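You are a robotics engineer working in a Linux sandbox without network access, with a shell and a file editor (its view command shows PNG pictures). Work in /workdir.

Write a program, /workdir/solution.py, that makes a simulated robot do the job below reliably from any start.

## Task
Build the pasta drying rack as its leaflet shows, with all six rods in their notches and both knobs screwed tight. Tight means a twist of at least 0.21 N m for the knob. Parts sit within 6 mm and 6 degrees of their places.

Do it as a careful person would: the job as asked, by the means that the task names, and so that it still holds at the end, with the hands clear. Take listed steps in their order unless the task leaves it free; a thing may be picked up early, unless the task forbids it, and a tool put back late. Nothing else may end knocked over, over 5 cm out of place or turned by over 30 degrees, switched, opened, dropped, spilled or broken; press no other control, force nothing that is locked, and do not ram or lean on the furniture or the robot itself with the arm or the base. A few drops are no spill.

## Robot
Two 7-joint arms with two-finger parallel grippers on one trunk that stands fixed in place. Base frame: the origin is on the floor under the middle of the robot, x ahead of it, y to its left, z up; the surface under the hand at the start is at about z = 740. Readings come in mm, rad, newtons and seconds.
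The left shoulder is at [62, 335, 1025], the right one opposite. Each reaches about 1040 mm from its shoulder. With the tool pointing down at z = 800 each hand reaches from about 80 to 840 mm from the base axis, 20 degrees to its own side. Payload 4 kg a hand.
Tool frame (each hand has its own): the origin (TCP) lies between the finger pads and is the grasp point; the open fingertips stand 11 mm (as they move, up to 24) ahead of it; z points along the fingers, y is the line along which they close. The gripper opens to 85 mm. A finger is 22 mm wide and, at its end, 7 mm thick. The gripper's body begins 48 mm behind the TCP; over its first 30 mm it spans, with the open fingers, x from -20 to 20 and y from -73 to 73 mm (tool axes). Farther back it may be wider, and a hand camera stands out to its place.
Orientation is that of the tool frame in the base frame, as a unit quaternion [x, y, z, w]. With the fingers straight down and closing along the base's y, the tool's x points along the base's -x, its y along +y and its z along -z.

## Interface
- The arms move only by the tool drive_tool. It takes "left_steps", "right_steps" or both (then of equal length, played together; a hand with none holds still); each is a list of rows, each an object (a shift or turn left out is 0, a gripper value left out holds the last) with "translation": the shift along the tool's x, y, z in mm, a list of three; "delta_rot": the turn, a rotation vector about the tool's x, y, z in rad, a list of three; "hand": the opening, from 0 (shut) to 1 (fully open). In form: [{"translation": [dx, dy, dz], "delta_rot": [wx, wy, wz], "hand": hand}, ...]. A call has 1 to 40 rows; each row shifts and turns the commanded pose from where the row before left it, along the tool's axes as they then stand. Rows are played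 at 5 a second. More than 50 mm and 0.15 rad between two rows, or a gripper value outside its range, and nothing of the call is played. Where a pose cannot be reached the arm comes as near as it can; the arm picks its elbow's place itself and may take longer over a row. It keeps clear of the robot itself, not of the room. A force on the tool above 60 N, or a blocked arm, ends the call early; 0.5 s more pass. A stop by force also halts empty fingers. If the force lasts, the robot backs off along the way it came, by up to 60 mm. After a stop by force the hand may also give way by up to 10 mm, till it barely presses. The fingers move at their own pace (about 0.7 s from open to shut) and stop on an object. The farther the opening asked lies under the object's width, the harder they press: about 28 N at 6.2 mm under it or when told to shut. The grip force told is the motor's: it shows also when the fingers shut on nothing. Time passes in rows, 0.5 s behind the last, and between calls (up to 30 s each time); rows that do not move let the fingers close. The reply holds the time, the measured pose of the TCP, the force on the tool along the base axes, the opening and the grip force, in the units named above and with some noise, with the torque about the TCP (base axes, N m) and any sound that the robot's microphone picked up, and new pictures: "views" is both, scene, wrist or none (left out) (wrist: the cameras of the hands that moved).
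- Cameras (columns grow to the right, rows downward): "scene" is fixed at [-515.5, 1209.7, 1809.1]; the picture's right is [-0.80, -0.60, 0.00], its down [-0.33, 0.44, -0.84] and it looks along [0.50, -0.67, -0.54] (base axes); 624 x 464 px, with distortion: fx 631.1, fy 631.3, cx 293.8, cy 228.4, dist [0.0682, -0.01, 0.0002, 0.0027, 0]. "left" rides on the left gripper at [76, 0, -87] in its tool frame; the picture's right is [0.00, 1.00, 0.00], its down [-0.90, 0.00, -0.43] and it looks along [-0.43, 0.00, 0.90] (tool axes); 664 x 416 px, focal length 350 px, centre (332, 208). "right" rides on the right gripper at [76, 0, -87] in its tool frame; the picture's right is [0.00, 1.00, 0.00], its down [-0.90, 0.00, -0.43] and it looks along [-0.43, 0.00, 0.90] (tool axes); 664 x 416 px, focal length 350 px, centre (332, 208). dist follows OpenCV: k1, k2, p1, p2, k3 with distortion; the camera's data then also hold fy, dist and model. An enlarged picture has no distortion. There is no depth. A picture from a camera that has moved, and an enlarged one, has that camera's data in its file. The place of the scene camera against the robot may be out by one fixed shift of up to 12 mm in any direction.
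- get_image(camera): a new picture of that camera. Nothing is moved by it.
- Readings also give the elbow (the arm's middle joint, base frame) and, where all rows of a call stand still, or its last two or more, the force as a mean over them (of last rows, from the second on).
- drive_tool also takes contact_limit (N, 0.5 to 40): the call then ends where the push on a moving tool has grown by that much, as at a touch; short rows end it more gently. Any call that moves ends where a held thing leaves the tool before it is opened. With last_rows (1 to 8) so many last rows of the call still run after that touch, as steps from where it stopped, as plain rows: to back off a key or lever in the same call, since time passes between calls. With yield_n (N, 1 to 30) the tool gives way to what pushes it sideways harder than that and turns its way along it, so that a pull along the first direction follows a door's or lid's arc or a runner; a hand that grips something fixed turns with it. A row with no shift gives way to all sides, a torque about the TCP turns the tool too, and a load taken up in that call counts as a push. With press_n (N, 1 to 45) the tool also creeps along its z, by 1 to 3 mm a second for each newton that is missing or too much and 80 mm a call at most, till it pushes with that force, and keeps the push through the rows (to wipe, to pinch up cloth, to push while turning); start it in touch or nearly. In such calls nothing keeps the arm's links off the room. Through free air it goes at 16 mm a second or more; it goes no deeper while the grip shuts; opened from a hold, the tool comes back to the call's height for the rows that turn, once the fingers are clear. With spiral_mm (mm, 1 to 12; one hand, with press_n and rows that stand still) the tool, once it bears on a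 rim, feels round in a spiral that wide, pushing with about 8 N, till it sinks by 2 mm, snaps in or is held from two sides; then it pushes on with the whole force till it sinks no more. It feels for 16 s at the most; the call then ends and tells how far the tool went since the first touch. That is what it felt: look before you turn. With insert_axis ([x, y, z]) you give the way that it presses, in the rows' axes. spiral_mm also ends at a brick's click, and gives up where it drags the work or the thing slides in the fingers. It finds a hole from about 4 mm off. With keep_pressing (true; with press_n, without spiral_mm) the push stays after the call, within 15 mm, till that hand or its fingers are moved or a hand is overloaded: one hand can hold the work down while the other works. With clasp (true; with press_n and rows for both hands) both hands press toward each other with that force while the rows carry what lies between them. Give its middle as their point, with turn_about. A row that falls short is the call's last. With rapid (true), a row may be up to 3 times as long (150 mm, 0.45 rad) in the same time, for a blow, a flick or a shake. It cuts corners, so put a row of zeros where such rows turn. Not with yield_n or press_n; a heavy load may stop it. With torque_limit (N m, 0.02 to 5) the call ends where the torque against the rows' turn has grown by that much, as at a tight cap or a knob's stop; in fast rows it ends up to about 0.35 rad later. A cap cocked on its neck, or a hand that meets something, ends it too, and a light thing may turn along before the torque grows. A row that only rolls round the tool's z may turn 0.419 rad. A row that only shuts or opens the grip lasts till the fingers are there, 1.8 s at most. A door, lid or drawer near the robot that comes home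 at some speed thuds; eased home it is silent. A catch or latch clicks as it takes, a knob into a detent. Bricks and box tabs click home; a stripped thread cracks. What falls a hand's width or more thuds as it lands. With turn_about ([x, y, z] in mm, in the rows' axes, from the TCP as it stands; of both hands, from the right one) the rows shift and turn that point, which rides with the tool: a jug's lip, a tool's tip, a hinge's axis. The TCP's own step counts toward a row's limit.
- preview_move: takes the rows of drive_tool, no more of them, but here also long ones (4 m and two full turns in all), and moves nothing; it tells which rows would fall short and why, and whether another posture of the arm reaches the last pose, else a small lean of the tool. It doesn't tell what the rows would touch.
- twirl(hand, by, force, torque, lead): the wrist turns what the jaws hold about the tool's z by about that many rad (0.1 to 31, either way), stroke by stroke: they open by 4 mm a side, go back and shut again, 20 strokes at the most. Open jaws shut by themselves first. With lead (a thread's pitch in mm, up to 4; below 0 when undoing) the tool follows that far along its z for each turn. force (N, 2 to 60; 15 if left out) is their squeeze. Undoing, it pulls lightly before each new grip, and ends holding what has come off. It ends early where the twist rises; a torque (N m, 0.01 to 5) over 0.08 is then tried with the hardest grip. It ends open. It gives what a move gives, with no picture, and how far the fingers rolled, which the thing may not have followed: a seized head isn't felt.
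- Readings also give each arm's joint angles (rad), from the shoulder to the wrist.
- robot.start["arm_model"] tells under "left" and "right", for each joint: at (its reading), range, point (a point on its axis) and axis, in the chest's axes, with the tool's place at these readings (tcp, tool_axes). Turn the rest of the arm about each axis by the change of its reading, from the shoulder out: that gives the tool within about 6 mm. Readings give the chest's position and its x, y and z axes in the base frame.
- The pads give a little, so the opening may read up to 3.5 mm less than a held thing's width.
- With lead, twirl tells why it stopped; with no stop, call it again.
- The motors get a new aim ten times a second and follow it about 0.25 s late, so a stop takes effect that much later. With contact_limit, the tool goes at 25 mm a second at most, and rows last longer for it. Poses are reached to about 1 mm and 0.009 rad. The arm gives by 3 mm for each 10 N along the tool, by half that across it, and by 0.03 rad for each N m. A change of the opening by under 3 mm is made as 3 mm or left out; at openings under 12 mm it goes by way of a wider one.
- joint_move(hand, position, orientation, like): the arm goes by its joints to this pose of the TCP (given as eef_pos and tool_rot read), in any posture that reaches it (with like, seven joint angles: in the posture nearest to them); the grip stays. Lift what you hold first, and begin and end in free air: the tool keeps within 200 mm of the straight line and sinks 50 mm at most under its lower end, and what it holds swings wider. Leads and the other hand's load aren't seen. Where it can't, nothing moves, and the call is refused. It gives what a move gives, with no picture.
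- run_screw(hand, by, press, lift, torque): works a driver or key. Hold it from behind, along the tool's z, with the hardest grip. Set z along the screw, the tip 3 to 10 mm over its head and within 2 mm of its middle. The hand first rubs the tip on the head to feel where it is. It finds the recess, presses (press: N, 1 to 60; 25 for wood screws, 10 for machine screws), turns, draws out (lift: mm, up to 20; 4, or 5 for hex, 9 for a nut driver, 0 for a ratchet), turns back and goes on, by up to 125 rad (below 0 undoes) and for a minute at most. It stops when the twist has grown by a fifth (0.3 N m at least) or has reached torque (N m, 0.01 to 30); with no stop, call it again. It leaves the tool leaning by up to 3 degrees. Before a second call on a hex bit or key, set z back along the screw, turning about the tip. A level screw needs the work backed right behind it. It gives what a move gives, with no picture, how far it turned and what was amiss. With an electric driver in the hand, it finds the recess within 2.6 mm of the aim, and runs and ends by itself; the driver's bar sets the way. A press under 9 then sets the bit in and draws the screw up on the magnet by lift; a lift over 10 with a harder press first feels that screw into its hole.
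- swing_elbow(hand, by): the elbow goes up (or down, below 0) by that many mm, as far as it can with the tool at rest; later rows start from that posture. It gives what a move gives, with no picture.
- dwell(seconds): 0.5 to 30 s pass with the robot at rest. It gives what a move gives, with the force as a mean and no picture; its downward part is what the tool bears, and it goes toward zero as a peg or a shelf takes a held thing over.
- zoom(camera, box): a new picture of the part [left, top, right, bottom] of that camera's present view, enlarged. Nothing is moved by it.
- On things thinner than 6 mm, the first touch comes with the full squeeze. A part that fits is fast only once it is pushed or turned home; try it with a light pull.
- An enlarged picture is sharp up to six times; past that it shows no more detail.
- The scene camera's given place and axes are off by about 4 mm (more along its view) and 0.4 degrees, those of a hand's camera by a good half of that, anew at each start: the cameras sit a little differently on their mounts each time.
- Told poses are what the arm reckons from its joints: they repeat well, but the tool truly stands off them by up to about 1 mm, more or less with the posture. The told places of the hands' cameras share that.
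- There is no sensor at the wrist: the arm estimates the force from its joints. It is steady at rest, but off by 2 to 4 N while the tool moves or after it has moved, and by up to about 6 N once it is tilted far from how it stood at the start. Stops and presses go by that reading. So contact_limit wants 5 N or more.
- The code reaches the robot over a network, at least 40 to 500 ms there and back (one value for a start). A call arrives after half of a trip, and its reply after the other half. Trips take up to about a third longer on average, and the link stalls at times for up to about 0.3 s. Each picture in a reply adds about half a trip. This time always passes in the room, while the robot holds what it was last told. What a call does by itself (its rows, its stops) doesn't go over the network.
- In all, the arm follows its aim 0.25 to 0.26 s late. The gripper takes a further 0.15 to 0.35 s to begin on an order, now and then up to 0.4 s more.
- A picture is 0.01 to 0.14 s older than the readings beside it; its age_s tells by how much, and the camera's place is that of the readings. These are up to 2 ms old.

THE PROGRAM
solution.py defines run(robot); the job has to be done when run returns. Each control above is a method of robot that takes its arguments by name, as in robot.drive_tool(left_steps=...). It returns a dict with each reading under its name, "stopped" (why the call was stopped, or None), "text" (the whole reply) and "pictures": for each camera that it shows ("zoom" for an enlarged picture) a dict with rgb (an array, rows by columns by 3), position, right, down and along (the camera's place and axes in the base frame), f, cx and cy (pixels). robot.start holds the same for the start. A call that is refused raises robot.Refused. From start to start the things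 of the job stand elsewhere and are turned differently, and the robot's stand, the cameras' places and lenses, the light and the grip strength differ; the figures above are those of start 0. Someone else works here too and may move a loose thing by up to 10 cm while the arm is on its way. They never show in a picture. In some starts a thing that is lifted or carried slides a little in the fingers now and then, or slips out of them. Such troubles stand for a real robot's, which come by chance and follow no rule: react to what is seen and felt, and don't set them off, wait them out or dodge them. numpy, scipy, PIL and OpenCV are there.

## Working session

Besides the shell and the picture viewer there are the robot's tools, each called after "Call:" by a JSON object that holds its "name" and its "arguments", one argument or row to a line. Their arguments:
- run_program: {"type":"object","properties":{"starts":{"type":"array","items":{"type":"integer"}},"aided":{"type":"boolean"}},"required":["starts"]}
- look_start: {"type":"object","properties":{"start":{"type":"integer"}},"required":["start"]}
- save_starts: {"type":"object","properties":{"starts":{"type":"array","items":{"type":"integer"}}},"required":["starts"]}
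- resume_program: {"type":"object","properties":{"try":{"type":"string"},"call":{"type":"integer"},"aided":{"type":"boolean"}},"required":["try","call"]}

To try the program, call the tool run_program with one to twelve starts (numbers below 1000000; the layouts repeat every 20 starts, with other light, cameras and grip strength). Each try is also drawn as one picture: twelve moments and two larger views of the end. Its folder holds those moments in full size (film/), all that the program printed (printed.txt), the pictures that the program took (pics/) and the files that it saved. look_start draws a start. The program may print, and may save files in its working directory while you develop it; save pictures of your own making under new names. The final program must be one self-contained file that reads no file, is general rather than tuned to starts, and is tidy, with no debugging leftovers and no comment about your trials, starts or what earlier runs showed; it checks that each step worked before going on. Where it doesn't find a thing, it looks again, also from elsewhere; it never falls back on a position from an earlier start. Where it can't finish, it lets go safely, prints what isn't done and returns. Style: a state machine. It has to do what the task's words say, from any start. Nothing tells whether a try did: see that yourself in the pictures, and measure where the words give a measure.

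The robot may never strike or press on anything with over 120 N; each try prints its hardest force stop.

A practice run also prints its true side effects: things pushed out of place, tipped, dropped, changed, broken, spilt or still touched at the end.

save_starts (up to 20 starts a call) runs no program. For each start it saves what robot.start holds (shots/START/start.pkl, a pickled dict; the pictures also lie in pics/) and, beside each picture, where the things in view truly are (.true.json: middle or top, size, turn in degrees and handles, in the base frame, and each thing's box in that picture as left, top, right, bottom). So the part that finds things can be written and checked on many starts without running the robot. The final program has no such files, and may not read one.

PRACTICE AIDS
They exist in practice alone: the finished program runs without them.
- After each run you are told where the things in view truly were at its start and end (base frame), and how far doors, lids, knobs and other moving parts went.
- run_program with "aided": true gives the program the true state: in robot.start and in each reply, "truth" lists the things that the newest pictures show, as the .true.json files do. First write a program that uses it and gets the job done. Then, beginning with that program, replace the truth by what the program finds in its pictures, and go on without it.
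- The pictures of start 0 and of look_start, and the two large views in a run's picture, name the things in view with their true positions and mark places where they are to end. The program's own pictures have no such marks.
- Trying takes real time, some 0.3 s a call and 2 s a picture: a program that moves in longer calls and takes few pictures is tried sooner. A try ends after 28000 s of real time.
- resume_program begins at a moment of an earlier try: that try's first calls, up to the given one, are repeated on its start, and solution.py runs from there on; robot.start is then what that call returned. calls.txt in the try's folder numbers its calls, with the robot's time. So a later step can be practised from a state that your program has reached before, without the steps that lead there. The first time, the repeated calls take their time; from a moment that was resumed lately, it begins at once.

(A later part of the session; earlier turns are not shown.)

```bash
cd /workdir; cat dev/p1_geometry.py dev/p2_vision.py
```

```text
import copy
import enum
import functools
import itertools
from dataclasses import dataclass

import cv2
import numpy as np
from scipy.ndimage import gaussian_filter1d, maximum_filter, maximum_filter1d
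from scipy.spatial.transform import Rotation

# ----------------------------------------------------------------------------
# Poses: 4 x 4 matrices, millimetres
# ----------------------------------------------------------------------------

X, Y, UP = np.eye(3)
LEVEL = np.eye(4)


def frame(rot=np.eye(3), pos=(0, 0, 0)):
    pose = np.eye(4)
    pose[:3, :3], pose[:3, 3] = rot, pos
    return pose


def shift(x=0.0, y=0.0, z=0.0):
    return frame(pos=(x, y, z))


def turn(axis, degrees):
    return frame(Rotation.from_euler(axis, degrees, degrees=True).as_matrix())


def twist(six):
    return frame(Rotation.from_rotvec(six[3:]).as_matrix(), six[:3])


def untwist(pose):
    return np.r_[pose[:3, 3], Rotation.from_matrix(pose[:3, :3]).as_rotvec()]


def inv(pose):
    return frame(pose[:3, :3].T, -pose[:3, :3].T @ pose[:3, 3])


def apply(pose, points):
    return np.asarray(points, float) @ pose[:3, :3].T + pose[:3, 3]


def norm(vectors):
    return np.linalg.norm(vectors, axis=-1)


def unit(vectors):
    vectors = np.asarray(vectors, float)
    return vectors / (norm(vectors)[..., None] + 1e-12)


def heading(vector):
    return np.degrees(np.arctan2(vector[1], vector[0]))


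def angle(a, b):
    return np.degrees(np.arccos(np.clip(unit(a) @ unit(b), -1, 1)))


def gap(a, b):
    """Distance (mm) and angle (degrees) between two poses."""
    six = untwist(inv(a) @ b)
    return norm(six[:3]), np.degrees(norm(six[3:]))


def spread(mm, degrees):
    """Standard deviations of a pose along and about its own axes."""
    return np.r_[np.broadcast_to(mm, 3), np.radians(np.broadcast_to(degrees, 3))].astype(float)


# ----------------------------------------------------------------------------
# Shapes of the parts
# ----------------------------------------------------------------------------

BEVEL = 0.2


class Shape:
    """Solids (which hide and collide) and edges (which show in pictures) of a rigid thing."""

    def __init__(self, name):
        self.name = name
        self.boxes, self.drums, self.edges, self.walls = [], [], [], []

    def corners(self):
        return np.array(self.edges, float)[:, 0]

    def extent(self):
        return np.abs(self.corners).max(0)

    def outline(self, polygon, z):
        corners = [(x, y, z) for x, y in polygon]
        self.edges += zip(corners, corners[1:] + corners[:1])
        return self

    def solid(self, lo, hi):
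        self.boxes.append((lo, hi))
        return self

    def block(self, width, length, z0, z1, x=0.0, bevel=BEVEL):
        """A box with all of its edges, which are rounded and so show a little inside."""
        polygon = rectangle(width - 2 * bevel, length - 2 * bevel, x)
        self.outline(polygon, z0 + bevel).outline(polygon, z1 - bevel)
        self.edges += [((a, b, z0), (a, b, z1)) for a, b in polygon]
        return self.solid((x - width / 2, -length / 2, z0), (x + width / 2, length / 2, z1))

    def drum(self, polygon, z0, z1):
        """A round body about z; its flank shows only where it turns away from the camera."""
        self.walls.append((np.array(polygon), z0, z1))
        self.drums.append((norm(polygon).min(), z0, z1))
        return self.outline(polygon, z0).outline(polygon, z1)


def rectangle(width, length, x=0.0):
    return [(x + a * width / 2, b * length / 2) for a, b in ((-1, -1), (1, -1), (1, 1), (-1, 1))]


def circle(radius, count=24, lobes=0.0):
    turns = np.arange(count) * 2 * np.pi / count
    radii = radius - lobes * (1 - np.cos(8 * turns)) / 2
    return list(zip(radii * np.cos(turns), radii * np.sin(turns)))


SOCKET_X = 115.0
NOTCH_Y = (-96.0, -62.0, -28.0, 28.0, 62.0, 96.0)


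def base_shape():
    """Origin in the middle of the sockets' top plane, x from socket to socket."""
    shape = Shape("base").block(280, 170, -54, -36, bevel=0.3)
    for x in (-SOCKET_X, SOCKET_X):
        shape.block(42, 60, -35.3, 0, x, 0.45).outline(rectangle(19.2, 29.2, x), -0.3)
    return shape


def post_shape():
    """Origin in the middle of the whole length, z toward the stud."""
    return Shape("post").block(18, 28, -112, 68).block(12, 20, 68, 97).drum(circle(2.8, 12), 97, 112)


def arm_shape():
    """Origin in the middle, y along the arm, the notches on top and open toward +x."""
    shape = Shape("arm").solid((-13, -112, -11), (13, 112, -1)).solid((-13, -112, -1), (-5, 112, 11))
    x, y, z = 13 - BEVEL, 112 - BEVEL, 11 - BEVEL
    comb, start = [(-x, y), (-x, -y), (x, -y)], -112
    for mid in NOTCH_Y:
        a, b = mid - 6.8, mid + 6.8
        comb += [(x, a), (-4.8, a), (-4.8, b), (x, b)]
        shape.edges += [((x, a, z), (x, a, -1)), ((x, a, -1), (x, b, -1)), ((x, b, -1), (x, b, z))]
        shape.solid((-5, start, -1), (13, a, 11))
        start = b
    shape.solid((-5, start, -1), (13, 112, 11)).outline(comb + [(x, y)], z).outline(rectangle(2 * x, 2 * y), -z)
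    shape.edges += [((a, b, -z), (a, b, z)) for a, b in rectangle(2 * x, 2 * y)]
    return shape.outline(rectangle(13.2, 21.2), z).outline(rectangle(13.2, 21.2), -z)


def keeper_shape():
    shape = Shape("keeper").block(26, 224, -5, 5)
    return shape.outline(rectangle(13.2, 21.2), 5 - BEVEL).outline(rectangle(13.2, 21.2), BEVEL - 5)


def rod_shape():
    return Shape("rod").drum(circle(6), -118, 118)


def knob_shape():
    """Origin in the middle, z toward the lobed head, x through a lobe."""
    shape = Shape("knob").drum(circle(16, 48, 1.5), -4, 8.5).drum(circle(13), -10, -4)
    shape.drums.append((13.2, 8.5, 10))
    return shape.outline(circle(14.8, 48, 1.4), 10).outline(circle(3.2, 12), 10).outline(circle(3.4, 12), -10)


def board_shape():
    """A board that the parts come on. Origin in the middle of its top, x toward its rim."""
    return Shape("board").block(330, 260, -10, 0, bevel=0.4).block(6, 260, 0, 16, 162, 0.4)


def fence_shape(cradles):
    """What stands up from a board: the rim and, on the one for the rods, two rails of cradles."""
    shape = Shape("fence").solid((159, -130, 0), (165, 130, 16))
    for y in (-78, 78) if cradles else ():
        shape.solid((-155, y - 6, 0), (152, y + 6, 8)).solid((-155, y - 6, 0), (58, y + 6, 15))
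    return shape


def leaflet_shape():
    """Origin in the middle of the lower edge, z up along the leaning sheet, y to its back."""
    shape = Shape("leaflet").solid((-212, 0, 0), (212, 70, 305))
    corners = [(-210, 0, 0), (210, 0, 0), (210, 0, 303), (-210, 0, 303)]
    shape.edges += zip(corners, corners[1:] + corners[:1])
    return shape


def finger_shape(width):
    """The fingers at this opening, in the tool's frame, a little larger than they are."""
    shape, half, tip = Shape("fingers"), width / 2, fingertip(width)
    for side in (-1, 1):
        for x, inner, outer, z0, z1 in ((12.5, half - 1.0, half + 9, tip - 40, tip + 1.5),
                                        (9, half, half + 15, tip - 40, tip - 4),
                                        (15, half - 1.0, half + 28, tip - 70, tip - 33),
                                        (21, 0, 75, -80, tip - 58)):
            y0, y1 = sorted((side * inner, side * outer))
            shape.solid((-x, y0, z0), (x, y1, z1))
    return shape


def fingertip(width):
    """How far the fingertips stand ahead of the TCP: they swing forward as they close."""
    return float(np.interp(width, (0, 20, 40, 60, 75, 85), (24.3, 23.8, 22.0, 18.6, 14.6, 11.0)))


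BASE, POST, ARM, KEEPER, ROD, KNOB = base_shape(), post_shape(), arm_shape(), keeper_shape(), rod_shape(), knob_shape()
BOARD, RIM, CRADLES, LEAFLET = board_shape(), fence_shape(False), fence_shape(True), leaflet_shape()


def hidden(shape, pose, eye, points, margin=0.45):
    """Which of the points does this shape hide from the eye?"""
    back = inv(pose)
    origin, ends = apply(back, eye), apply(back, points)
    ray = ends - origin
    ray[np.abs(ray) < 1e-9] = 1e-9
    result = np.zeros(len(points), bool)
    for lo, hi in shape.boxes:
        a, b = (np.add(lo, margin) - origin) / ray, (np.subtract(hi, margin) - origin) / ray
        enter, leave = np.minimum(a, b).max(1), np.maximum(a, b).min(1)
        result |= (enter < leave) & (enter < 1) & (leave > 0)
    for radius, z0, z1 in shape.drums:
        a, b = (z0 + margin - origin[2]) / ray[:, 2], (z1 - margin - origin[2]) / ray[:, 2]
        enter, leave = np.maximum(np.minimum(a, b), 0), np.minimum(np.maximum(a, b), 1)
        nearest = np.clip(-(ray[:, :2] @ origin[:2]) / norm(ray[:, :2]) ** 2, enter, leave)
        result |= (enter < leave) & (norm(origin[:2] + nearest[:, None] * ray[:, :2]) < radius - margin)
    return result


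def edge_points(shape, eye, pitch):
    """Points on the edges and contours as seen from the eye (own frame), their directions and shares of edge."""
    edges = list(shape.edges)
    for polygon, z0, z1 in shape.walls:
        side = np.roll(polygon, -1, 0) - polygon
        facing = ((eye[:2] - polygon) * np.c_[side[:, 1], -side[:, 0]]).sum(1) > 0
        edges += [((x, y, z0), (x, y, z1)) for x, y in polygon[facing != np.roll(facing, 1)]]
    starts, ends = np.array(edges, float).transpose(1, 0, 2)
    length = norm(ends - starts)
    count = np.ceil(length / pitch).astype(int)
    which = np.repeat(np.arange(len(count)), count)
    part = (np.arange(len(which)) - np.repeat(np.cumsum(count) - count, count) + 0.5) / count[which]
    along = (ends - starts)[which]
    return starts[which] + part[:, None] * along, unit(along), (length / count)[which]


class Clutter:
    """Things (shape, pose) as a set of boxes, for measuring gaps."""

    def __init__(self, things):
        boxes = [(pose, lo, hi) for shape, pose in things
                 for lo, hi in shape.boxes + [((-r, -r, z0), (r, r, z1)) for r, z0, z1 in shape.drums]]
        poses, lo, hi = (np.array(column, float) for column in zip(*boxes))
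        self.rot, self.half = poses[:, :3, :3], (hi - lo)[:, None] / 2
        self.offset = poses[:, None, :3, 3] @ self.rot + (lo + hi)[:, None] / 2

    def gaps(self, balls):
        """The gap between each ball (x, y, z, radius) and the nearest box."""
        beyond = np.abs(balls.reshape(-1, 4)[:, :3] @ self.rot - self.offset) - self.half
        outside = np.maximum(beyond, 0)
        distance = np.sqrt(np.einsum("ijk,ijk->ij", outside, outside).min(0))
        return distance.reshape(balls.shape[:-1]) - balls[..., 3]


# ----------------------------------------------------------------------------
# Fitting a shape to the edges in pictures
# ----------------------------------------------------------------------------

class View:
    """One picture of a hand's camera, with the poses of the camera and the tool."""

    def __init__(self, picture, camera, tool, width, load=None):
        self.rgb = picture["rgb"]
        self.screens = [(finger_shape(width), tool)] + ([(load.kind.shape, tool @ load.pose)] if load else [])
        self.focal, self.centre = picture["f"], np.array([picture["cx"], picture["cy"]])
        self.camera, self.tool, self.width = camera, tool, width
        self.size = np.array(self.rgb.shape[1::-1])
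        self.smooth = cv2.GaussianBlur(self.rgb.astype(np.float32), (0, 0), 0.7) + 20

    def in_tool_frame(self):
        """The same picture for finding what the hand holds."""
        view = copy.copy(self)
        view.camera, view.tool, view.screens = inv(self.tool) @ self.camera, LEVEL, [(self.screens[0][0], LEVEL)]
        return view

    def project(self, points):
        """Pixels and depths of points of the base frame."""
        local = apply(inv(self.camera), points)
        depth = np.maximum(local[..., 2], 1e-3)
        return self.centre + self.focal * local[..., :2] / depth[..., None], depth

    def sample(self, image, pixels):
        grid = (pixels - 0.5).astype(np.float32).reshape(len(pixels), -1, 2)
        values = cv2.remap(image, grid, None, cv2.INTER_LINEAR, borderMode=cv2.BORDER_REPLICATE)
        return values.reshape(pixels.shape[:-1] + image.shape[2:])

    def sees(self, points, screens=()):
        """Which points lie in the picture, hidden by neither the hand nor the screens (shape, pose)?"""
        pixels, depth = self.project(points)
        seen = (depth > 30) & (pixels > 3).all(-1) & (pixels < self.size - 3).all(-1)
        for shape, pose in [*self.screens, *screens]:
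            seen[seen] = ~hidden(shape, pose, self.camera[:3, 3], points[seen])
        return seen


class Traces:
    """Edge strength across each visible piece of edge of a shape, and how the piece moves with the pose."""

    STEP = 0.75

    def __init__(self, view, shape, pose, reach, screens=()):
        eye = view.camera[:3, 3]
        pitch = max(4.0, 5 * norm(eye - pose[:3, 3]) / view.focal)
        local, direction, length = edge_points(shape, apply(inv(pose), eye), pitch)
        points = apply(pose, local)
        pixels, depth = view.project(points)
        tangent = view.project(apply(pose, local + direction * length[:, None]))[0] - pixels
        keep = view.sees(points, [(shape, pose), *screens]) & (norm(tangent) * depth / view.focal > 0.3 * length)
        self.count = keep.sum()
        if self.count == 0:
            return
        self.points, local, pixels, tangent = points[keep], local[keep], pixels[keep], tangent[keep]
        self.scale = depth[keep] / view.focal
        self.weight = norm(tangent) * self.scale / 4.0
        normal = unit(tangent)[:, ::-1] * (1, -1)
        self.half = int(np.clip(reach / np.median(self.scale) / self.STEP, 5, 110)) + 2
        across = np.arange(-self.half, self.half + 1) * self.STEP
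        along = np.linspace(-0.4, 0.4, 5)
        grid = (pixels[:, None, None] + across[None, :, None, None] * normal[:, None, None]
                + along[None, None, :, None] * tangent[:, None, None])
        profile = view.sample(view.smooth, grid).mean(2)
        slope = gaussian_filter1d(profile, 0.9, axis=1, order=1, mode="nearest") / self.STEP
        self.find_peaks(norm(slope), norm(slope / profile)[:, 1:-1])
        offset = (pixels - view.centre) / view.focal
        self.push = np.c_[normal, -(normal * offset).sum(1)] @ view.camera[:3, :3].T
        own = self.push @ pose[:3, :3]
        self.jacobian = np.c_[own, np.cross(local, own)]

    def find_peaks(self, slope, contrast, keep=5):
        left, mid, right = slope[:, :-2], slope[:, 1:-1], slope[:, 2:]
        peak = (mid > left) & (mid >= right)
        strength = np.where(peak, contrast ** 2 / (contrast ** 2 + EDGE_SLOPE ** 2) + 0.3 * np.minimum(contrast, 0.3), 0)
        place = np.arange(1 - self.half, self.half) + 0.5 * (left - right) / np.minimum(left - 2 * mid + right, -1e-9)
        best = np.argsort(-strength, 1)[:, :keep + self.half // 12]
        self.strength = np.take_along_axis(strength, best, 1)
        self.place = np.take_along_axis(np.where(peak, place, 0), best, 1) * self.STEP * self.scale[:, None]
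        self.strength, self.place = self.strength.astype(np.float32), self.place.astype(np.float32)


EDGE_SLOPE = 0.045


class Evidence:
    """The traces of one shape in several views, taken together."""

    def __init__(self, views, shape, pose, reach, screens=()):
        self.traces = [Traces(view, shape, pose, reach, screens) for view in views]
        found = [trace for trace in self.traces if trace.count]
        self.count = sum(trace.count for trace in found)
        if not found:
            return
        most = max(trace.place.shape[1] for trace in found)
        for name in ("place", "strength"):
            setattr(self, name, np.vstack([np.pad(getattr(t, name), ((0, 0), (0, most - t.place.shape[1])))
                                           for t in found]))
        for name in ("weight", "scale", "jacobian"):
            setattr(self, name, np.concatenate([getattr(trace, name) for trace in found]))

    def match(self, moved, slack):
        """Where the picture's edge is for each piece (mm across it), and how surely."""
        width = np.hypot(slack, 0.6 * self.scale)
        belief = self.strength * np.exp(-0.5 * ((self.place - moved[:, None]) / width[:, None]) ** 2)
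        total = belief.sum(1) + 1e-9
        return (belief * self.place).sum(1) / total, total / (total + 0.25), belief.max(1)

    def search(self, deviation, reach):
        """The best change of the pose, by sampling ever more closely around the best changes so far."""
        motion = (self.jacobian * deviation).astype(np.float32)
        say = self.weight * rarity(self.jacobian, self.weight, deviation)
        power, axes = np.linalg.eigh(motion.T @ (motion * say[:, None]) / say.sum())
        power = np.maximum(power, 1e-6)
        finest = max(0.35, 0.45 * np.median(self.scale))
        widths = np.geomspace(max(finest, 0.3 * np.sqrt(power[-1])), finest, 4)
        chance = np.random.default_rng(0)
        samples = np.vstack([np.zeros(6), chance.normal(size=(1500, 6))])
        for width in widths:
            bins = np.arange(-2 * reach, 2 * reach, width / 2, dtype=np.float32)
            blur = np.hypot(width, 0.4 * self.scale).astype(np.float32)[:, None, None]
            table = (self.strength[:, :, None] * np.exp(-0.5 * ((self.place[:, :, None] - bins) / blur) ** 2)).max(1)
            index = np.clip((motion @ samples.T.astype(np.float32) - bins[0]) * (2 / width) + 0.5, 0, len(bins) - 1)
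            score = say @ np.take_along_axis(table, index.astype(int), 1) * (1 - 0.008 * norm(samples) ** 2)
            best = samples[np.argsort(-score)[:30]]
            steps = chance.normal(size=(25, 30, 6)) * np.minimum(0.6 * width / np.sqrt(power), 0.6) @ axes.T
            samples = np.vstack([best, *(best + steps)])
        return deviation * best[0], finest


def rarity(jacobian, weight, deviation):
    """More say for the few pieces of edge, such as the ends of a bar, that alone fix some direction."""
    motion = jacobian * deviation
    normal = motion.T @ (motion * weight[:, None]) / weight.sum() + 0.02 * np.eye(6)
    lever = (motion @ np.linalg.inv(normal) * motion).sum(1)
    return np.clip(lever / max(np.median(lever), 1e-9), 1, 5)


class Fit:
    """The pose of a shape that agrees best with the views, given a guess and its deviation."""

    def __init__(self, views, shape, guess, deviation, screens=()):
        self.shape, self.pose, self.support, self.length = shape, guess, 0.0, 0.0
        sway = np.cross(np.diag(shape.extent), deviation[3:]).ravel()
        reach = float(np.clip(1.35 * norm(np.r_[deviation[:3], sway]), 2.0, 24.0))
        for stage in range(3):
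            evidence = Evidence(views, shape, self.pose, reach if stage == 0 else 2.0, screens)
            if evidence.count < 8:
                return
            step, slack = evidence.search(deviation, reach) if stage == 0 else (np.zeros(6), 0.6 / stage)
            drift = untwist(inv(guess) @ self.pose)
            for width in np.geomspace(max(slack, 0.25) * 1.3, 0.25, 6):
                target, belief, best = evidence.match(evidence.jacobian @ step, width)
                weight = evidence.weight * belief / (0.5 ** 2 + evidence.scale ** 2)
                self.information = evidence.jacobian.T @ (evidence.jacobian * weight[:, None])
                step = np.linalg.solve(self.information + np.diag(deviation ** -2.0),
                                       evidence.jacobian.T @ (weight * target) - drift / deviation ** 2)
            self.pose = self.pose @ twist(step)
        best = evidence.match(evidence.jacobian @ step, 0.4)[2]
        say = evidence.weight * rarity(evidence.jacobian, evidence.weight, spread(1.0, 0.6))
        self.support = float(np.minimum(best, 1) @ say / say.sum())
        self.length = 4.0 * evidence.weight.sum()
```

```bash
cd /workdir; cat dev/p3_arm.py dev/p4_parts.py
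```

```text
# ----------------------------------------------------------------------------
# Arms: postures, clearances and moves
# ----------------------------------------------------------------------------

class Trouble(Exception):
    """A step did not go as planned."""


class Lost(Trouble):
    """A thing is not where it was last seen or held."""


def about(axis, angles):
    """Rotation matrices about one axis for an array of angles."""
    return Rotation.from_rotvec(np.multiply.outer(angles, axis)).as_matrix()


class Kinematics:
    """A seven-joint arm, taken as shoulder, elbow and wrist."""

    SWIVELS = np.radians(np.arange(-70, 71, 10))

    def __init__(self, model, chest):
        points, axes = apply(chest, model["point"]), np.array(model["axis"]) @ chest[:3, :3].T
        tool = chest @ frame(np.array(model["tool_axes"]).T, model["tcp"])
        for j in reversed(range(7)):
            back = shift(*points[j]) @ twist(np.r_[0, 0, 0, -axes[j] * model["at"][j]]) @ shift(*-points[j])
            points[j + 1:], axes[j + 1:] = apply(back, points[j + 1:]), axes[j + 1:] @ back[:3, :3].T
            tool = back @ tool
        self.points, self.axes, self.home = points, unit(axes), tool
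        self.signs = np.sign(axes[:, 1] + axes[:, 2])
        self.low, self.high = np.array(model["range"]).T
        self.shoulder = np.r_[points[0, :2], points[1, 2]]
        self.upper, self.fore, self.wrist = np.diff([points[1, 2], points[3, 2], points[5, 2], tool[2, 3]])

    def forward(self, joints):
        """The elbow, the wrist and the tool's pose at these joint angles."""
        pose, places = np.eye(4), []
        for point, rot in zip(self.points, Rotation.from_rotvec(self.axes * joints[:, None]).as_matrix()):
            places.append(apply(pose, point))
            pose = pose @ frame(rot, point - rot @ point)
        return places[3], places[5], pose @ self.home

    def solve(self, tool):
        """For each swivel of the elbow: joint angles, the elbow's place, and a strain (infinite if out of reach)."""
        count = len(self.SWIVELS)
        line = tool[:3, 3] - self.wrist * tool[:3, 2] - self.shoulder
        span, line = norm(line), unit(line)
        if not 260 < span < self.upper + self.fore - 9:
            return np.zeros((count, 7)), np.zeros((count, 3)), np.full(count, np.inf)
        lean = np.arccos((self.upper ** 2 + span ** 2 - self.fore ** 2) / (2 * self.upper * span))
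        out = about(line, self.SWIVELS) @ unit(UP - line * line[2])
        upper = np.cos(lean) * line + np.sin(lean) * out
        fore = unit(span * line - self.upper * upper)
        hinge = unit(np.cross(upper, fore))
        first = np.stack([np.cross(hinge, upper), hinge, upper], -1)
        second = np.stack([np.cross(hinge, fore), hinge, fore], -1)
        last = second.transpose(0, 2, 1) @ tool[:3, :3] @ self.home[:3, :3].T
        bend = np.arccos((upper * fore).sum(1))
        joints = np.c_[self.euler(first), bend, self.euler(last)] * self.signs
        room = np.minimum(joints - self.low, self.high - joints)
        strain = (np.maximum(0.55 - room, 0) ** 2).sum(1) * 8 + 0.8 * self.SWIVELS ** 2
        strain += 8 * np.maximum(0.5 - joints[:, 5], 0) ** 2 + 8 * np.maximum(0.3 - joints[:, 1], 0) ** 2
        strain += 0.1 * joints[:, 4] ** 2
        return joints, self.shoulder + self.upper * upper, np.where(room.min(1) > 0.07, strain, np.inf)

    @staticmethod
    def euler(rot):
        return np.c_[np.arctan2(rot[:, 1, 2], rot[:, 0, 2]), np.arccos(np.clip(rot[:, 2, 2], -1, 1)),
                     np.arctan2(rot[:, 2, 1], -rot[:, 2, 0])]


def lattice(xs, ys, zs, radius):
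    return [(x, y, z, radius) for x in xs for y in ys for z in zs]


@functools.cache
def hand_balls(width):
    """The gripper at this opening as balls (x, y, z, radius) in the tool's frame."""
    half, tip = width / 2, fingertip(width)
    knuckle = np.interp(width, (0, 85), (44, 60))
    balls = lattice((-7.5, 0, 7.5), (-half - 3.5, half + 3.5), tip - np.array([3.5, 10, 17, 24]), 3.5)
    balls += lattice((-4, 4), (-half - 10, half + 10), tip - np.array([8.5, 15, 23]), 3.5)
    balls += lattice((-6, 6), (-half - 8, half + 8), (tip - 32, tip - 42), 7)
    balls += lattice((-6, 6), (-(half + knuckle + 8) / 2, (half + knuckle + 8) / 2), (tip - 54,), 12)
    balls += lattice((-5, 5), (-knuckle, -24, 0, 24, knuckle), (-63, -78), 15)
    balls += lattice((0,), (0,), (-108, -135), 40) + lattice((0,), (0,), (-170, -210, -250), 44)
    balls += [(81, 0, -97, 21), (52, 0, -110, 12)] + lattice((68,), (-28, 0, 28), (-165,), 22)
    return np.array(balls)


@functools.cache
def part_balls(shape):
    """A part as a row of balls along its longest side, in its own frame."""
    long = np.argmax(shape.extent)
    radius = np.delete(shape.extent, long).max()
    steps = np.linspace(-1, 1, 15) * max(shape.extent[long] - radius, 0)
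    return np.c_[np.multiply.outer(steps, np.eye(3)[long]), np.full(15, radius)]


def placed(pose, balls):
    return np.c_[apply(pose, balls[:, :3]), balls[:, 3]]


def link_balls(shoulder, elbow, wrist):
    steps = np.linspace(0, 1, 7)[1:, None]
    centres = np.vstack([shoulder + steps * (elbow - shoulder), elbow + steps * (wrist - elbow)])
    return np.c_[centres, np.repeat([62.0, 54.0], 6)]


class Hand:
    """One arm with its gripper and camera."""

    def __init__(self, robot, side):
        self.robot, self.side = robot, side
        start = robot.start
        chest = frame(np.array(start["chest axes"]).T, start["chest position"])
        self.arm = Kinematics(start["arm_model"][side], chest)
        self.load, self.load_width = None, 0.0
        self.read(start)
        picture = start["pictures"][side]
        axes = Rotation.from_matrix(np.c_[picture["right"], picture["down"], picture["along"]]).as_matrix()
        self.mount = inv(self.tool) @ frame(axes, picture["position"])
        self.focal, self.size = picture["f"], np.array(picture["rgb"].shape[1::-1])

    def read(self, reply):
        side = self.side
        self.tool = frame(Rotation.from_quat(reply[side + "_tool_rot"]).as_matrix(), reply[side + "_eef_pos"])
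        self.joints = np.array(reply[side + "_joint angles"])
        self.width, self.squeeze = reply[side + "_grip_width"], reply[side + "_finger_force"]
        self.force = np.array(reply.get(side + "_mean force", reply[side + "_contact_force"]))
        self.stopped, self.text = reply["stopped"], reply["text"]
        self.still = False
        if self.load and self.width < self.load_width - 5:
            name, self.load = self.load.kind.name, None
            raise Lost(f"the {name} slipped out of the {side} hand")

    def play(self, rows, **options):
        """Play rows; a stop is expected only of a move with a limit."""
        for first in range(0, len(rows), 40):
            self.read(self.robot.drive_tool(**{self.side + "_steps": rows[first:first + 40]}, **options))
            if self.stopped and not options:
                raise Trouble(f"the {self.side} arm was stopped: {self.stopped}")
            if self.stopped:
                break

    def drive(self, goal, pace=30.0, opening=None, **options):
        """Move the tool along a straight line, at pace mm a row."""
        six = untwist(inv(self.tool) @ goal)
        count = int(max(1, np.ceil(norm(six[:3]) / pace), np.ceil(norm(six[3:]) / 0.1)))
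        rows = [{"translation": (about(-six[3:], k / count) @ six[:3] / count).tolist(),
                 "delta_rot": (six[3:] / count).tolist()} for k in range(count)]
        if opening is not None:
            rows[0]["hand"] = float(np.clip(opening / 85, 0, 1))
        self.play(rows, **options)

    def nudge(self, offset, pace=30.0, **options):
        """Shift the tool by an offset of the base frame."""
        self.drive(shift(*offset) @ self.tool, pace, **options)

    def rest(self):
        if not self.still:
            self.read(self.robot.dwell(seconds=0.5))
            self.still = True

    def descend(self, goal, points, way=UP, tolerance=0.3):
        """Come onto a pose against the given way until these points of the tool stand in line with their places.

        Each leg corrects the one before; as all run the same way, the joints' friction does not turn round.
        """
        for heights in ((12, 6, 0), (9, 6, 3, 0), (9, 6, 3, 0)):
            for height in heights:
                self.drive(shift(*height * way) @ goal, 15)
            if norm(np.cross(apply(self.tool, points) - apply(goal, points), way)).max() < tolerance:
                break
            tolerance *= 1.5

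    def grip(self, width):
        self.play([{"hand": float(np.clip(width / 85, 0, 1))}])

    def jump(self, goal, joints):
        """Go to the pose by the joints."""
        self.read(self.robot.joint_move(hand=self.side, position=goal[:3, 3].tolist(), like=joints.tolist(),
                                        orientation=Rotation.from_matrix(goal[:3, :3]).as_quat().tolist()))
        if self.stopped:
            raise Trouble(f"the {self.side} arm was stopped: {self.stopped}")

    def look(self, points=None, margin=12.0):
        """A picture, enlarged to frame the given points as far as they are in sight."""
        self.rest()
        camera = self.tool @ self.mount
        if points is not None:
            local = apply(inv(camera), points)
            local = local[local[:, 2] > 30]
            pixels = np.clip(self.size / 2 + self.focal * local[:, :2] / local[:, 2:], 0, self.size)
            border = margin * self.focal / local[:, 2:]
            if len(local):
                lo, hi = (pixels - border).min(0), (pixels + border).max(0)
                size = self.size * np.clip(((np.minimum(hi, self.size) - np.maximum(lo, 0)) / self.size).max(), 0.25, 1)
                corner = np.clip((lo + hi - size) / 2, 0, self.size - size)
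                if size[0] < 0.9 * self.size[0]:
                    reply = self.robot.zoom(camera=self.side, box=np.rint(np.r_[corner, corner + size]).astype(int).tolist())
                    return View(reply["pictures"]["zoom"], camera, self.tool, self.width, self.load)
        return View(self.robot.get_image(camera=self.side)["pictures"][self.side], camera, self.tool, self.width, self.load)

    def viewpoint(self, target, reach, yaw, lean=0.0, bearing=0.0, row=0.45):
        """The tool's pose that shows the target at this height in the picture, from a camera that stands
        off the vertical by lean degrees toward the bearing."""
        own = self.mount[:3, :3] @ unit([0, (row - 0.5) * self.size[1], self.focal])
        rot = (turn("z", bearing) @ turn("y", lean) @ turn("z", yaw - bearing)
               @ turn("y", 180 - np.degrees(np.arctan2(own[0], own[2]))))
        return shift(*target) @ rot @ shift(*-(self.mount[:3, 3] + reach * own))


def calibrate(hand, views, shape, pose, deviation):
    """Correct the camera's mount from views of one thing from several sides; gives the thing's pose."""
    first_mount, first_pose = hand.mount, pose
    prior = np.r_[spread(2.5, 0.3), deviation] ** -2.0
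    for stage in range(4):
        normal = np.diag(prior)
        right = -prior * np.r_[untwist(inv(first_mount) @ hand.mount), untwist(inv(first_pose) @ pose)]
        for view in views:
            view.camera = view.tool @ hand.mount
            fit = Fit([view], shape, pose, spread(3.0, 1.0) if stage < 2 else spread(1.0, 0.4))
            if fit.support < 0.5:
                continue
            to_own = inv(pose) @ view.camera
            rot, lever = to_own[:3, :3], np.cross(np.eye(3), to_own[:3, 3])
            jacobian = np.c_[-np.block([[rot, lever @ rot], [np.zeros((3, 3)), rot]]), np.eye(6)]
            weight = np.linalg.inv(np.linalg.inv(fit.information + 1e-6 * np.eye(6)) + np.diag(spread(0.3, 0.1) ** 2))
            normal += jacobian.T @ weight @ jacobian
            right += jacobian.T @ weight @ untwist(inv(pose) @ fit.pose)
        step = np.linalg.solve(normal, right)
        hand.mount, pose = hand.mount @ twist(step[:6]), pose @ twist(step[6:])
    return pose


# ----------------------------------------------------------------------------
# The parts: how they are held, how they rest and where they belong
# ----------------------------------------------------------------------------

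TABLE_Z = 740.0
TRAY_Z = 750.0
BASE_HEIGHT = 54.0
FINGER_HALF_WIDTH = 11.0
KNOB_FLATS = 29.8


@dataclass(eq=False)
class Grasp:
    """The tool's pose in a part's frame, the pads' distance when shut and open, and how little it is liked."""
    tool: np.ndarray
    width: float
    opening: float
    cost: float
    seats: bool


def pinch(tip, approach, across, width, cost, play=11.0, seats=True):
    tool = frame(np.c_[np.cross(across, approach), across, approach], tip - fingertip(width) * approach)
    return Grasp(tool, width, width + play, cost, seats)


def bar_grasps(shape, faces, tilts, toes, middle=0.0, offset=0.0, best_tilt=0.0, play=11.0):
    """Grasps across a bar from these faces, leaning along it, with the fingertips short of the far face by a toe."""
    along = np.eye(3)[np.argmax(shape.extent)]
    half = np.rint(shape.extent)
    grasps = []
    for toe, face, tilt, flip in itertools.product(toes, faces, tilts, (1, -1)):
        cos, sin = np.cos(np.radians(tilt)), np.sin(np.radians(tilt))
        approach, across = -cos * face - sin * along, flip * np.cross(along, face)
        camera_side = np.sign(np.cross(across, approach) @ along)
        tip = (middle + offset * camera_side) * along + face * (toe - half @ abs(face) + FINGER_HALF_WIDTH * abs(sin))
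        cost = abs(tilt - best_tilt) / 12 + (2.0 if best_tilt and camera_side > 0 else 0.0) + (toe - toes[0]) / 2
        grasps.append(pinch(tip, approach, across, 2 * half @ abs(across), cost, play))
    return grasps


def knob_grasps():
    """Grasps on two pairs of lobes: from the head to screw it on, and from all round to turn it over."""
    grasps = []
    for phase, tilt in itertools.product(np.arange(22.5, 360, 45), range(-165, 181, 15)):
        rot = (turn("z", phase) @ turn("y", tilt))[:3, :3]
        depth = 7.0 if tilt == 0 else 6.0 if abs(tilt) % 90 == 0 else 3.0
        grasps.append(pinch(3 * UP - depth * rot[:, 2], -rot[:, 2], rot[:, 1], KNOB_FLATS,
                            min(abs(tilt), 45) / 15, seats=tilt == 0))
    return grasps


@dataclass(eq=False)
class Kind:
    """A sort of part.

    twins: turns after which it fits its place as before; rests: its poses on a level top;
    hover: the height over its seat at which it passes over everything; entry: the height at which it must fit;
    nose: its points that go in first; sights: offsets of the tool (x, y, up) from which its place shows past it.
    """
    name: str
    shape: Shape
    grasps: list
    twins: list
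    rests: list
    hover: float
    entry: float
    nose: list
    sights: list


def resting(shape, *turns):
    return [shift(z=-np.round(apply(rot, shape.corners)[:, 2].min())) @ rot for rot in turns]


HALF_TURNS = [LEVEL, turn("z", 180)]
POSTS = Kind("post", POST, bar_grasps(POST, (X, -X, Y, -Y), range(0, 56, 5), (3, 7), middle=-42.0, best_tilt=40.0),
             HALF_TURNS, resting(POST, turn("x", 90), turn("y", 90)),
             61.0, 36.0, [(0, 0, -112)], [(0, 25, 0), (0, 0, -12)])
ARMS = Kind("notched arm", ARM, bar_grasps(ARM, (UP, -UP, X, -X), range(-45, 46, 15), (3, 7)),
            [LEVEL], resting(ARM, *[turn("y", roll) for roll in (0, 90, -90, 180)]),
            62.0, 29.0, [(0, -10, -11), (0, 10, -11)], [(-25, 36, 0), (-25, -36, -8)])
RODS = Kind("rod", ROD, bar_grasps(ROD, (Y,), range(-30, 31, 10), (-4.5, 1.2), offset=42.0),
            [LEVEL, turn("y", 180)], resting(ROD, turn("x", 90)),
            70.0, 12.0, [(0, 0, -110), (0, 0, 110)], [(-90, 0, 0), (0, 0, -40)])
KEEPERS = Kind("keeper strip", KEEPER, bar_grasps(KEEPER, (UP,), range(-30, 31, 10), (-3, 1.2, 3), play=6.5),
               HALF_TURNS, resting(KEEPER, LEVEL),
               42.0, 7.0, [(0, -10, -5), (0, 10, -5)], [(-25, 36, 0), (-25, -36, -10)])
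KNOBS = Kind("knob", KNOB, knob_grasps(),
             [turn("z", yaw) for yaw in range(0, 360, 45)],
             resting(KNOB, LEVEL, *[turn("y", 90) @ turn("z", phase) for phase in np.arange(22.5, 360, 45)]),
             36.0, 12.0, [(0, 0, -10)], [(-35, 25, 0), (-35, -25, -14)])
KINDS = (POSTS, ARMS, RODS, KEEPERS, KNOBS)


@dataclass(eq=False)
class Part:
    """A part, where it was last seen, and the (hand, grasp) pairs that failed on it there."""
    kind: Kind
    pose: np.ndarray
    failed: tuple = ()

    @property
    def body(self):
        return self.kind.shape, self.pose

    @property
    def corners(self):
        return apply(self.pose, self.kind.shape.corners)

    def normalise(self):
        """Of the poses that look alike, take the one whose own top is uppermost."""
        up = self.pose[2, :3]
        if self.kind is RODS:
            self.pose = self.pose @ turn("z", heading(up) - 90)
        elif self.kind is KEEPERS and up[2] < 0:
            self.pose = self.pose @ turn("y", 180)


@dataclass
class Tray:
    """One of the blue boards that the parts come on."""
    pose: np.ndarray
    fence: Shape

    def covers(self, points, margin=0.0):
        return (np.abs(apply(inv(self.pose), points)[:, :2]) < BOARD.extent[:2] + margin).all(1)


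@dataclass(eq=False)
class Slot:
    """A place in the rack, in the base's frame. Places of one step may be filled in any order."""
    step: int
    kind: Kind
    pose: np.ndarray
    end: int = 0
    part: Part = None


def rack_slots():
    """The leaflet's steps. The rods go in from the middle outward, which keeps the loose arms balanced."""
    slots = []
    for step, kind, height in ((0, POSTS, 76), (1, ARMS, 155), (5, KEEPERS, 171), (6, KNOBS, 186)):
        slots += [Slot(step, kind, turn("z", 180 * end) @ shift(-SOCKET_X, 0, height), end) for end in (0, 1)]
    for y in NOTCH_Y:
        slots.append(Slot(2 + int(abs(y) // 34), RODS, shift(0, y, 160) @ turn("z", 90) @ turn("x", 90)))
    return sorted(slots, key=lambda slot: slot.step)
```

```bash
cd /workdir; cat dev/p5_plan.py
```

```text
# ----------------------------------------------------------------------------
# The workplace: what stands where, ways through it, and choosing grasps
# ----------------------------------------------------------------------------

LIFT = 70.0
TRAVEL_MARGIN = 30.0
NEAREST_WALL = -455.0
REST = {"left": (-0.5, -0.2, 0.0, 1.2, 0.0, 1.2), "right": (0.0, -0.2, 0.0, 1.2, 0.0, 1.2)}


def room_shape(wall):
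    """The robot's own mast with its head, the side wall, and the far wall with its shelf."""
    shape = Shape("room").solid((-300, -25, 0), (-30, 25, 2000)).solid((-300, -50, 1440), (30, 50, 2000))
    shape.solid((-300, -1200, 0), (1500, wall, 2000))
    return shape.solid((980, -900, 0), (1500, 1500, 2000)).solid((800, -900, 1200), (1500, 1500, 2000))


UNSEEN = Shape("anything not yet seen").solid((200, -550, 0), (1200, 800, 810)).solid((620, -550, 0), (1200, 800, 1010))
PEDESTAL_RADIUS = 75.0


@dataclass
class Access:
    """A way for a hand to hold a part at some pose; the empty hand comes and goes by the offset door."""
    hand: Hand
    grasp: Grasp
    pose: np.ndarray
    door: np.ndarray
    joints: np.ndarray
    cost: float


@dataclass
class Plan:
    """One carry of a part: into a slot or, without one, to a place where it can be gripped anew."""
    part: Part
    pick: Access
    put: Access
    slot: Slot


class Workplace:
    """What is known of the things on the table, and moves that keep clear of them."""

    def __init__(self, robot):
        self.robot = robot
        self.hands = [Hand(robot, "left"), Hand(robot, "right")]
        elbow, _, tool = self.hands[1].arm.forward(self.hands[1].joints)
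        self.room = room_shape(min(NEAREST_WALL, elbow[1] - 45, tool[1, 3] - 60))
        self.base, self.leaflet = None, None
        self.loose, self.trays = [], []
        self.slots = rack_slots()

    @property
    def built(self):
        return [slot.part for slot in self.slots if slot.part]

    def bodies(self, without=None):
        """The base and the parts that are in no hand, as (shape, pose)."""
        base = [] if self.base is None else [(BASE, self.base)]
        return base + [part.body for part in self.loose + self.built if part is not without]

    def move_rack(self, change):
        self.base = change @ self.base
        for part in self.built:
            part.pose = change @ part.pose

    def clutter(self, without=None):
        fixed = [(tray.fence, tray.pose) for tray in self.trays] + [(self.room, LEVEL)]
        fixed.append((UNSEEN, LEVEL) if self.leaflet is None else (LEAFLET, self.leaflet))
        return Clutter(self.bodies(without) + fixed)

    def pedestal_gaps(self, balls):
        offsets = [balls[..., :3] - hand.arm.shoulder for hand in self.hands]
        distances = [np.hypot(norm(each[..., :2]), np.maximum(each[..., 2], 0)) for each in offsets]
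        return np.minimum(*distances) - PEDESTAL_RADIUS - balls[..., 3]

    def other(self, hand):
        return self.hands[hand is self.hands[0]]

    def gaps(self, hand, postures):
        """The least gap between the arm, with what it holds, and anything else, in each posture."""
        own = hand_balls(round(hand.width))
        if hand.load:
            own = np.vstack([own, placed(hand.load.pose, part_balls(hand.load.kind.shape))])
        balls = []
        for joints in postures:
            elbow, wrist, tool = hand.arm.forward(joints)
            balls.append(np.vstack([placed(tool, own), link_balls(hand.arm.shoulder, elbow, wrist)]))
        balls = np.array(balls)
        other = self.other(hand)
        elbow, wrist, tool = other.arm.forward(np.r_[REST[other.side], 0.0])
        idle = np.vstack([link_balls(other.arm.shoulder, elbow, wrist), link_balls(wrist, wrist, tool[:3, 3])[6:]])
        between = (norm(balls[..., None, :3] - idle[:, :3]) - idle[:, 3]).min(-1) - balls[..., 3] - 20
        least = np.min([self.clutter().gaps(balls), balls[..., 2] - balls[..., 3] - TRAY_Z, between], (0, 2))
        return np.minimum(least, self.pedestal_gaps(balls[:, :len(own)]).min(1) + TRAVEL_MARGIN / 2)

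    def posture(self, hand, tool, margin=TRAVEL_MARGIN):
        """The easiest clear posture for a pose in free air, and its cost; None if there is none."""
        joints, _, strain = hand.arm.solve(tool)
        strain = strain + 0.25 * np.abs(joints - hand.joints).max(1)
        order = [k for k in np.argsort(strain)[:8] if np.isfinite(strain[k])]
        for k, room in zip(order, self.gaps(hand, joints[order]) if order else ()):
            if room > margin:
                return joints[k], strain[k]
        return None

    def within_reach(self, hand, tool, margin=8.0):
        """Can the tool go straight to this nearby pose?"""
        joints, _, strain = hand.arm.solve(tool)
        change = np.where(np.isfinite(strain), np.abs(joints - hand.joints).max(1), np.inf)
        if change.min() > 0.9:
            return False
        return self.gaps(hand, np.linspace(hand.joints, joints[np.argmin(change)], 5)[1:]).min() > margin

    def detours(self, hand, joints):
        """Postures near this one that stand higher or farther back."""
        tool = hand.arm.forward(joints)[2]
        found = [joints]
        for pose in ([shift(z=rise) @ tool for rise in (60, 130, 210, 300)]
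                     + [shift(z=rise) @ tool @ shift(z=-130) for rise in (0, 130)]):
            options, _, strain = hand.arm.solve(pose)
            change = np.abs(options - joints).max(1)
            for k in {np.argmin(change + share * strain) for share in (0.1, 1.0)}:
                if np.isfinite(strain[k]) and change[k] < 1.8:
                    found.append(options[k])
        return found + [joints - (0, back, 0, out, 0, 0, 0) for back, out in ((0.3, 0), (0.6, 0), (0, 0.6), (0.3, 0.8))
                        if joints[3] - out > 0.2]

    def route(self, hand, goal):
        """The shortest chain of postures to the goal whose straight joint paths keep clear."""
        start = hand.joints
        outs, ins = self.detours(hand, start), self.detours(hand, goal)
        ends = self.gaps(hand, [start, goal]) - 3
        checked = {}

        def slack(a, b):
            """The margin that a leg keeps, apart from what it cannot keep near the route's ends."""
            if (id(a), id(b)) not in checked:
                path = np.linspace(a, b, int(np.abs(b - a).max() / 0.05) + 2)
                gaps = self.gaps(hand, path)
                excused = gaps >= np.minimum(*[end + 50 * np.abs(path - q).max(1) for end, q in zip(ends, (start, goal))])
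                checked[id(a), id(b)] = gaps[~excused].min(initial=np.inf)
            return checked[id(a), id(b)]

        chains = [[start] + [a] * (a is not start) + [b] * (b is not goal) + [goal] for a in outs for b in ins]
        chains.sort(key=lambda chain: (np.abs(np.diff(chain, axis=0)).max(1) + 0.3).sum())
        for margin, chain in itertools.product((TRAVEL_MARGIN, TRAVEL_MARGIN / 2), chains):
            if all(slack(a, b) >= margin for a, b in zip(chain, chain[1:])):
                return chain
        raise Trouble(f"no clear way for the {hand.side} arm")

    def travel(self, hand, tool, joints=None):
        """Take the tool through free air to a pose, after the other arm has made room."""
        if joints is None:
            found = self.posture(hand, tool, 5.0)
            if found is None:
                raise Trouble(f"a pose is out of the {hand.side} arm's reach")
            joints = found[0]
        else:
            options, _, strain = hand.arm.solve(tool)
            if not np.isfinite(strain).any():
                raise Trouble(f"a pose is out of the {hand.side} arm's reach")
            joints = options[np.argmin(np.where(np.isfinite(strain), norm(options - joints), np.inf))]
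        self.park(self.other(hand))
        self.follow(hand, tool, joints)

    def follow(self, hand, tool, joints):
        chain = self.route(hand, joints)
        stations = [q for a, b in zip(chain, chain[1:]) for q in np.linspace(a, b, int(np.abs(b - a).max() / 1.6) + 2)[1:]]
        for station in stations[:-1]:
            hand.jump(hand.arm.forward(station)[2], station)
        hand.jump(tool, joints)

    def park(self, hand):
        """Stand an idle arm up tall, out of the other's way."""
        joints = np.r_[REST[hand.side], np.clip(hand.joints[6], -1.6, 1.6)]
        if np.abs(hand.joints - joints)[[1, 3, 5]].max() > 0.2:
            self.follow(hand, hand.arm.forward(joints)[2], joints)

    def vantages(self, hand, target, reach, yaws=range(0, 360, 30), leans=(0,), bearings=(0,)):
        """The reachable ones of these poses to look at the target from, easiest first: (cost, tool, joints)."""
        options = []
        for yaw, lean, bearing in itertools.product(yaws, leans, bearings):
            tool = hand.viewpoint(target, reach, yaw, lean, bearing)
            if found := self.posture(hand, tool):
                options.append((found[1], tool, found[0]))
        return sorted(options, key=lambda option: option[0])

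    def access(self, hand, grasp, shape, pose, rise, clutter):
        """Can the hand hold a part at this pose, stand higher by rise with it, and come and go without it?"""
        tool = pose @ grasp.tool
        if tool[2, 2] > -0.3 or abs(tool[2, 1]) > 0.6:
            return None
        joints, elbows, strain = hand.arm.solve(tool)
        if not np.isfinite(strain).any():
            return None
        heights = apply(pose, shape.corners)[:, 2]
        doors = [LIFT * UP]
        if heights.max() > tool[2, 3] + 40:
            doors = [25 * UP - 45 * unit(tool[:3, 2] * (1, 1, 0)), (heights.max() + 45 - tool[2, 3]) * UP]
        own = hand_balls(grasp.opening)
        fingers = own[:, 3] < 8
        floor = self.ground(apply(tool, own[:, :3]), 4.0) + np.where(fingers, 0.3, 5.0)
        for door in doors:
            tools = [tool, shift(z=rise) @ tool, shift(*door) @ tool]
            solutions = [(joints, elbows, strain)] + [hand.arm.solve(each) for each in tools[1:]]
            worst = np.max([np.where(np.abs(each[0] - joints).max(1) < 1, each[2], np.inf) for each in solutions], 0)
            if not np.isfinite(worst).any():
                continue
            balls = np.array([placed(each, own) for each in tools])
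            room = clutter.gaps(balls) - np.where(fingers, 0.5, 5.0)
            if min(room.min(), (balls[..., 2] - balls[..., 3] - floor).min(), self.pedestal_gaps(balls).min()) < 0:
                continue
            tightness = 2.0 / (1 + room[:, fingers].min()) + 10.0 / (5 + room[:, ~fingers].min())
            for k in np.argsort(worst)[:4]:
                links = [link_balls(hand.arm.shoulder, solution[1][k], each[:3, 3] - hand.arm.wrist * each[:3, 2])
                         for solution, each in zip(solutions, tools)]
                if np.isfinite(worst[k]) and clutter.gaps(np.array(links)).min() > 20:
                    return Access(hand, grasp, pose, door, joints[k], worst[k] + tightness + grasp.cost / 2)
        return None

    def accesses(self, kind, poses, rise, pairs, clutter):
        """The best access to any of the poses for each of the pairs (hand, grasp) that has one."""
        found = {}
        for pair, pose in itertools.product(pairs, poses):
            access = self.access(*pair, kind.shape, pose, rise, clutter)
            if access and (pair not in found or access.cost < found[pair].cost):
                found[pair] = access
        return found

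    def seat_accesses(self, slot, pairs, clutter):
        poses = [self.base @ slot.pose @ twin for twin in slot.kind.twins]
        return self.accesses(slot.kind, poses, slot.kind.hover, [pair for pair in pairs if pair[1].seats], clutter)

    def pick_accesses(self, part):
        pairs = [pair for pair in itertools.product(self.hands, part.kind.grasps) if pair not in part.failed]
        return self.accesses(part.kind, [part.pose], LIFT, pairs, self.clutter(part))

    def direct_plan(self, parts, slots):
        """The cheapest way to take one of the parts to one of the slots in a single grip."""
        plans = []
        picks = {part: self.pick_accesses(part) for part in parts}
        pairs = list(dict.fromkeys(pair for found in picks.values() for pair in found))
        for slot in slots:
            seats = self.seat_accesses(slot, pairs, self.clutter(parts[0] if len(parts) == 1 else None))
            plans += [Plan(part, found[pair], seats[pair], slot)
                      for part, found in picks.items() for pair in found if pair in seats]
        return min(plans, key=lambda plan: plan.pick.cost + plan.put.cost, default=None)

    def ground(self, points, margin=0.0):
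        """The height of the top under the points."""
        heights = np.full(len(points), TABLE_Z)
        for tray in self.trays:
            heights[tray.covers(points, margin)] = TRAY_Z
        return heights

    def free_rests(self, part):
        """Poses in which the part could be laid down, at a few free and level places that lie well apart."""
        clutter, balls = self.clutter(part), part_balls(part.kind.shape)
        grid = np.array([(x, y, TRAY_Z + 10, 0) for x in range(330, 600, 20) for y in range(-100, 620, 20)], float)
        rim = np.array([(x, y, 0) for x, y in circle(16, 4)])
        front = max((tray.pose[0, 3] - BOARD.extent[0] for tray in self.trays), default=330) + 20
        poses, spots = [], []
        for spot in grid[np.argsort(norm(grid[:, :2] - (440, 300)) / 5 - np.minimum(clutter.gaps(grid), 70))]:
            if len(spots) == 7 or any(norm(spot - taken) < 70 for taken in spots):
                continue
            count = len(poses)
            for yaw, rest in itertools.product(range(0, 360, 30), part.kind.rests):
                pose = shift(*spot[:2], self.ground(spot[None, :3])[0]) @ turn("z", yaw) @ rest
                body = placed(pose, balls)
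                under = (body[:, None, :3] + rim).reshape(-1, 3)
                if np.ptp(self.ground(under)) == 0 and under[:, 0].min() > front and clutter.gaps(body).min() > 14:
                    poses.append(pose)
            if len(poses) > count:
                spots.append(spot)
        return poses

    def regrasp_plan(self, part, slots):
        """The first leg of the shortest chain of picking up and laying down that ends in one of the slots."""
        kind, clutter, rests = part.kind, self.clutter(part), self.free_rests(part)
        pairs = list(itertools.product(self.hands, kind.grasps))
        picks = self.pick_accesses(part)
        first_legs = [self.accesses(kind, [pose], LIFT, picks, clutter) for pose in rests]
        to_go = {}
        for slot in slots:
            for pair, access in self.seat_accesses(slot, pairs, clutter).items():
                to_go[pair] = min(to_go.get(pair, np.inf), access.cost)
        for _ in range(3):
            plans, farther = [], dict(to_go)
            onward = [min((to_go[pair] + access.cost for pair, access
                           in self.accesses(kind, [pose], LIFT, to_go, clutter).items()), default=np.inf)
                      for pose in rests]
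            for cost, legs in zip(onward, first_legs):
                plans += [(cost + picks[pair].cost + leg.cost + leg.pose[2, 3] / 25, Plan(part, picks[pair], leg, None))
                          for pair, leg in legs.items() if np.isfinite(cost)]
            if plans:
                return min(plans, key=lambda plan: plan[0])[1]
            for cost, pose in zip(onward, rests):
                for pair, access in self.accesses(kind, [pose], LIFT, pairs * int(np.isfinite(cost)), clutter).items():
                    farther[pair] = min(farther.get(pair, np.inf), cost + access.cost)
            to_go = farther
        return None
```

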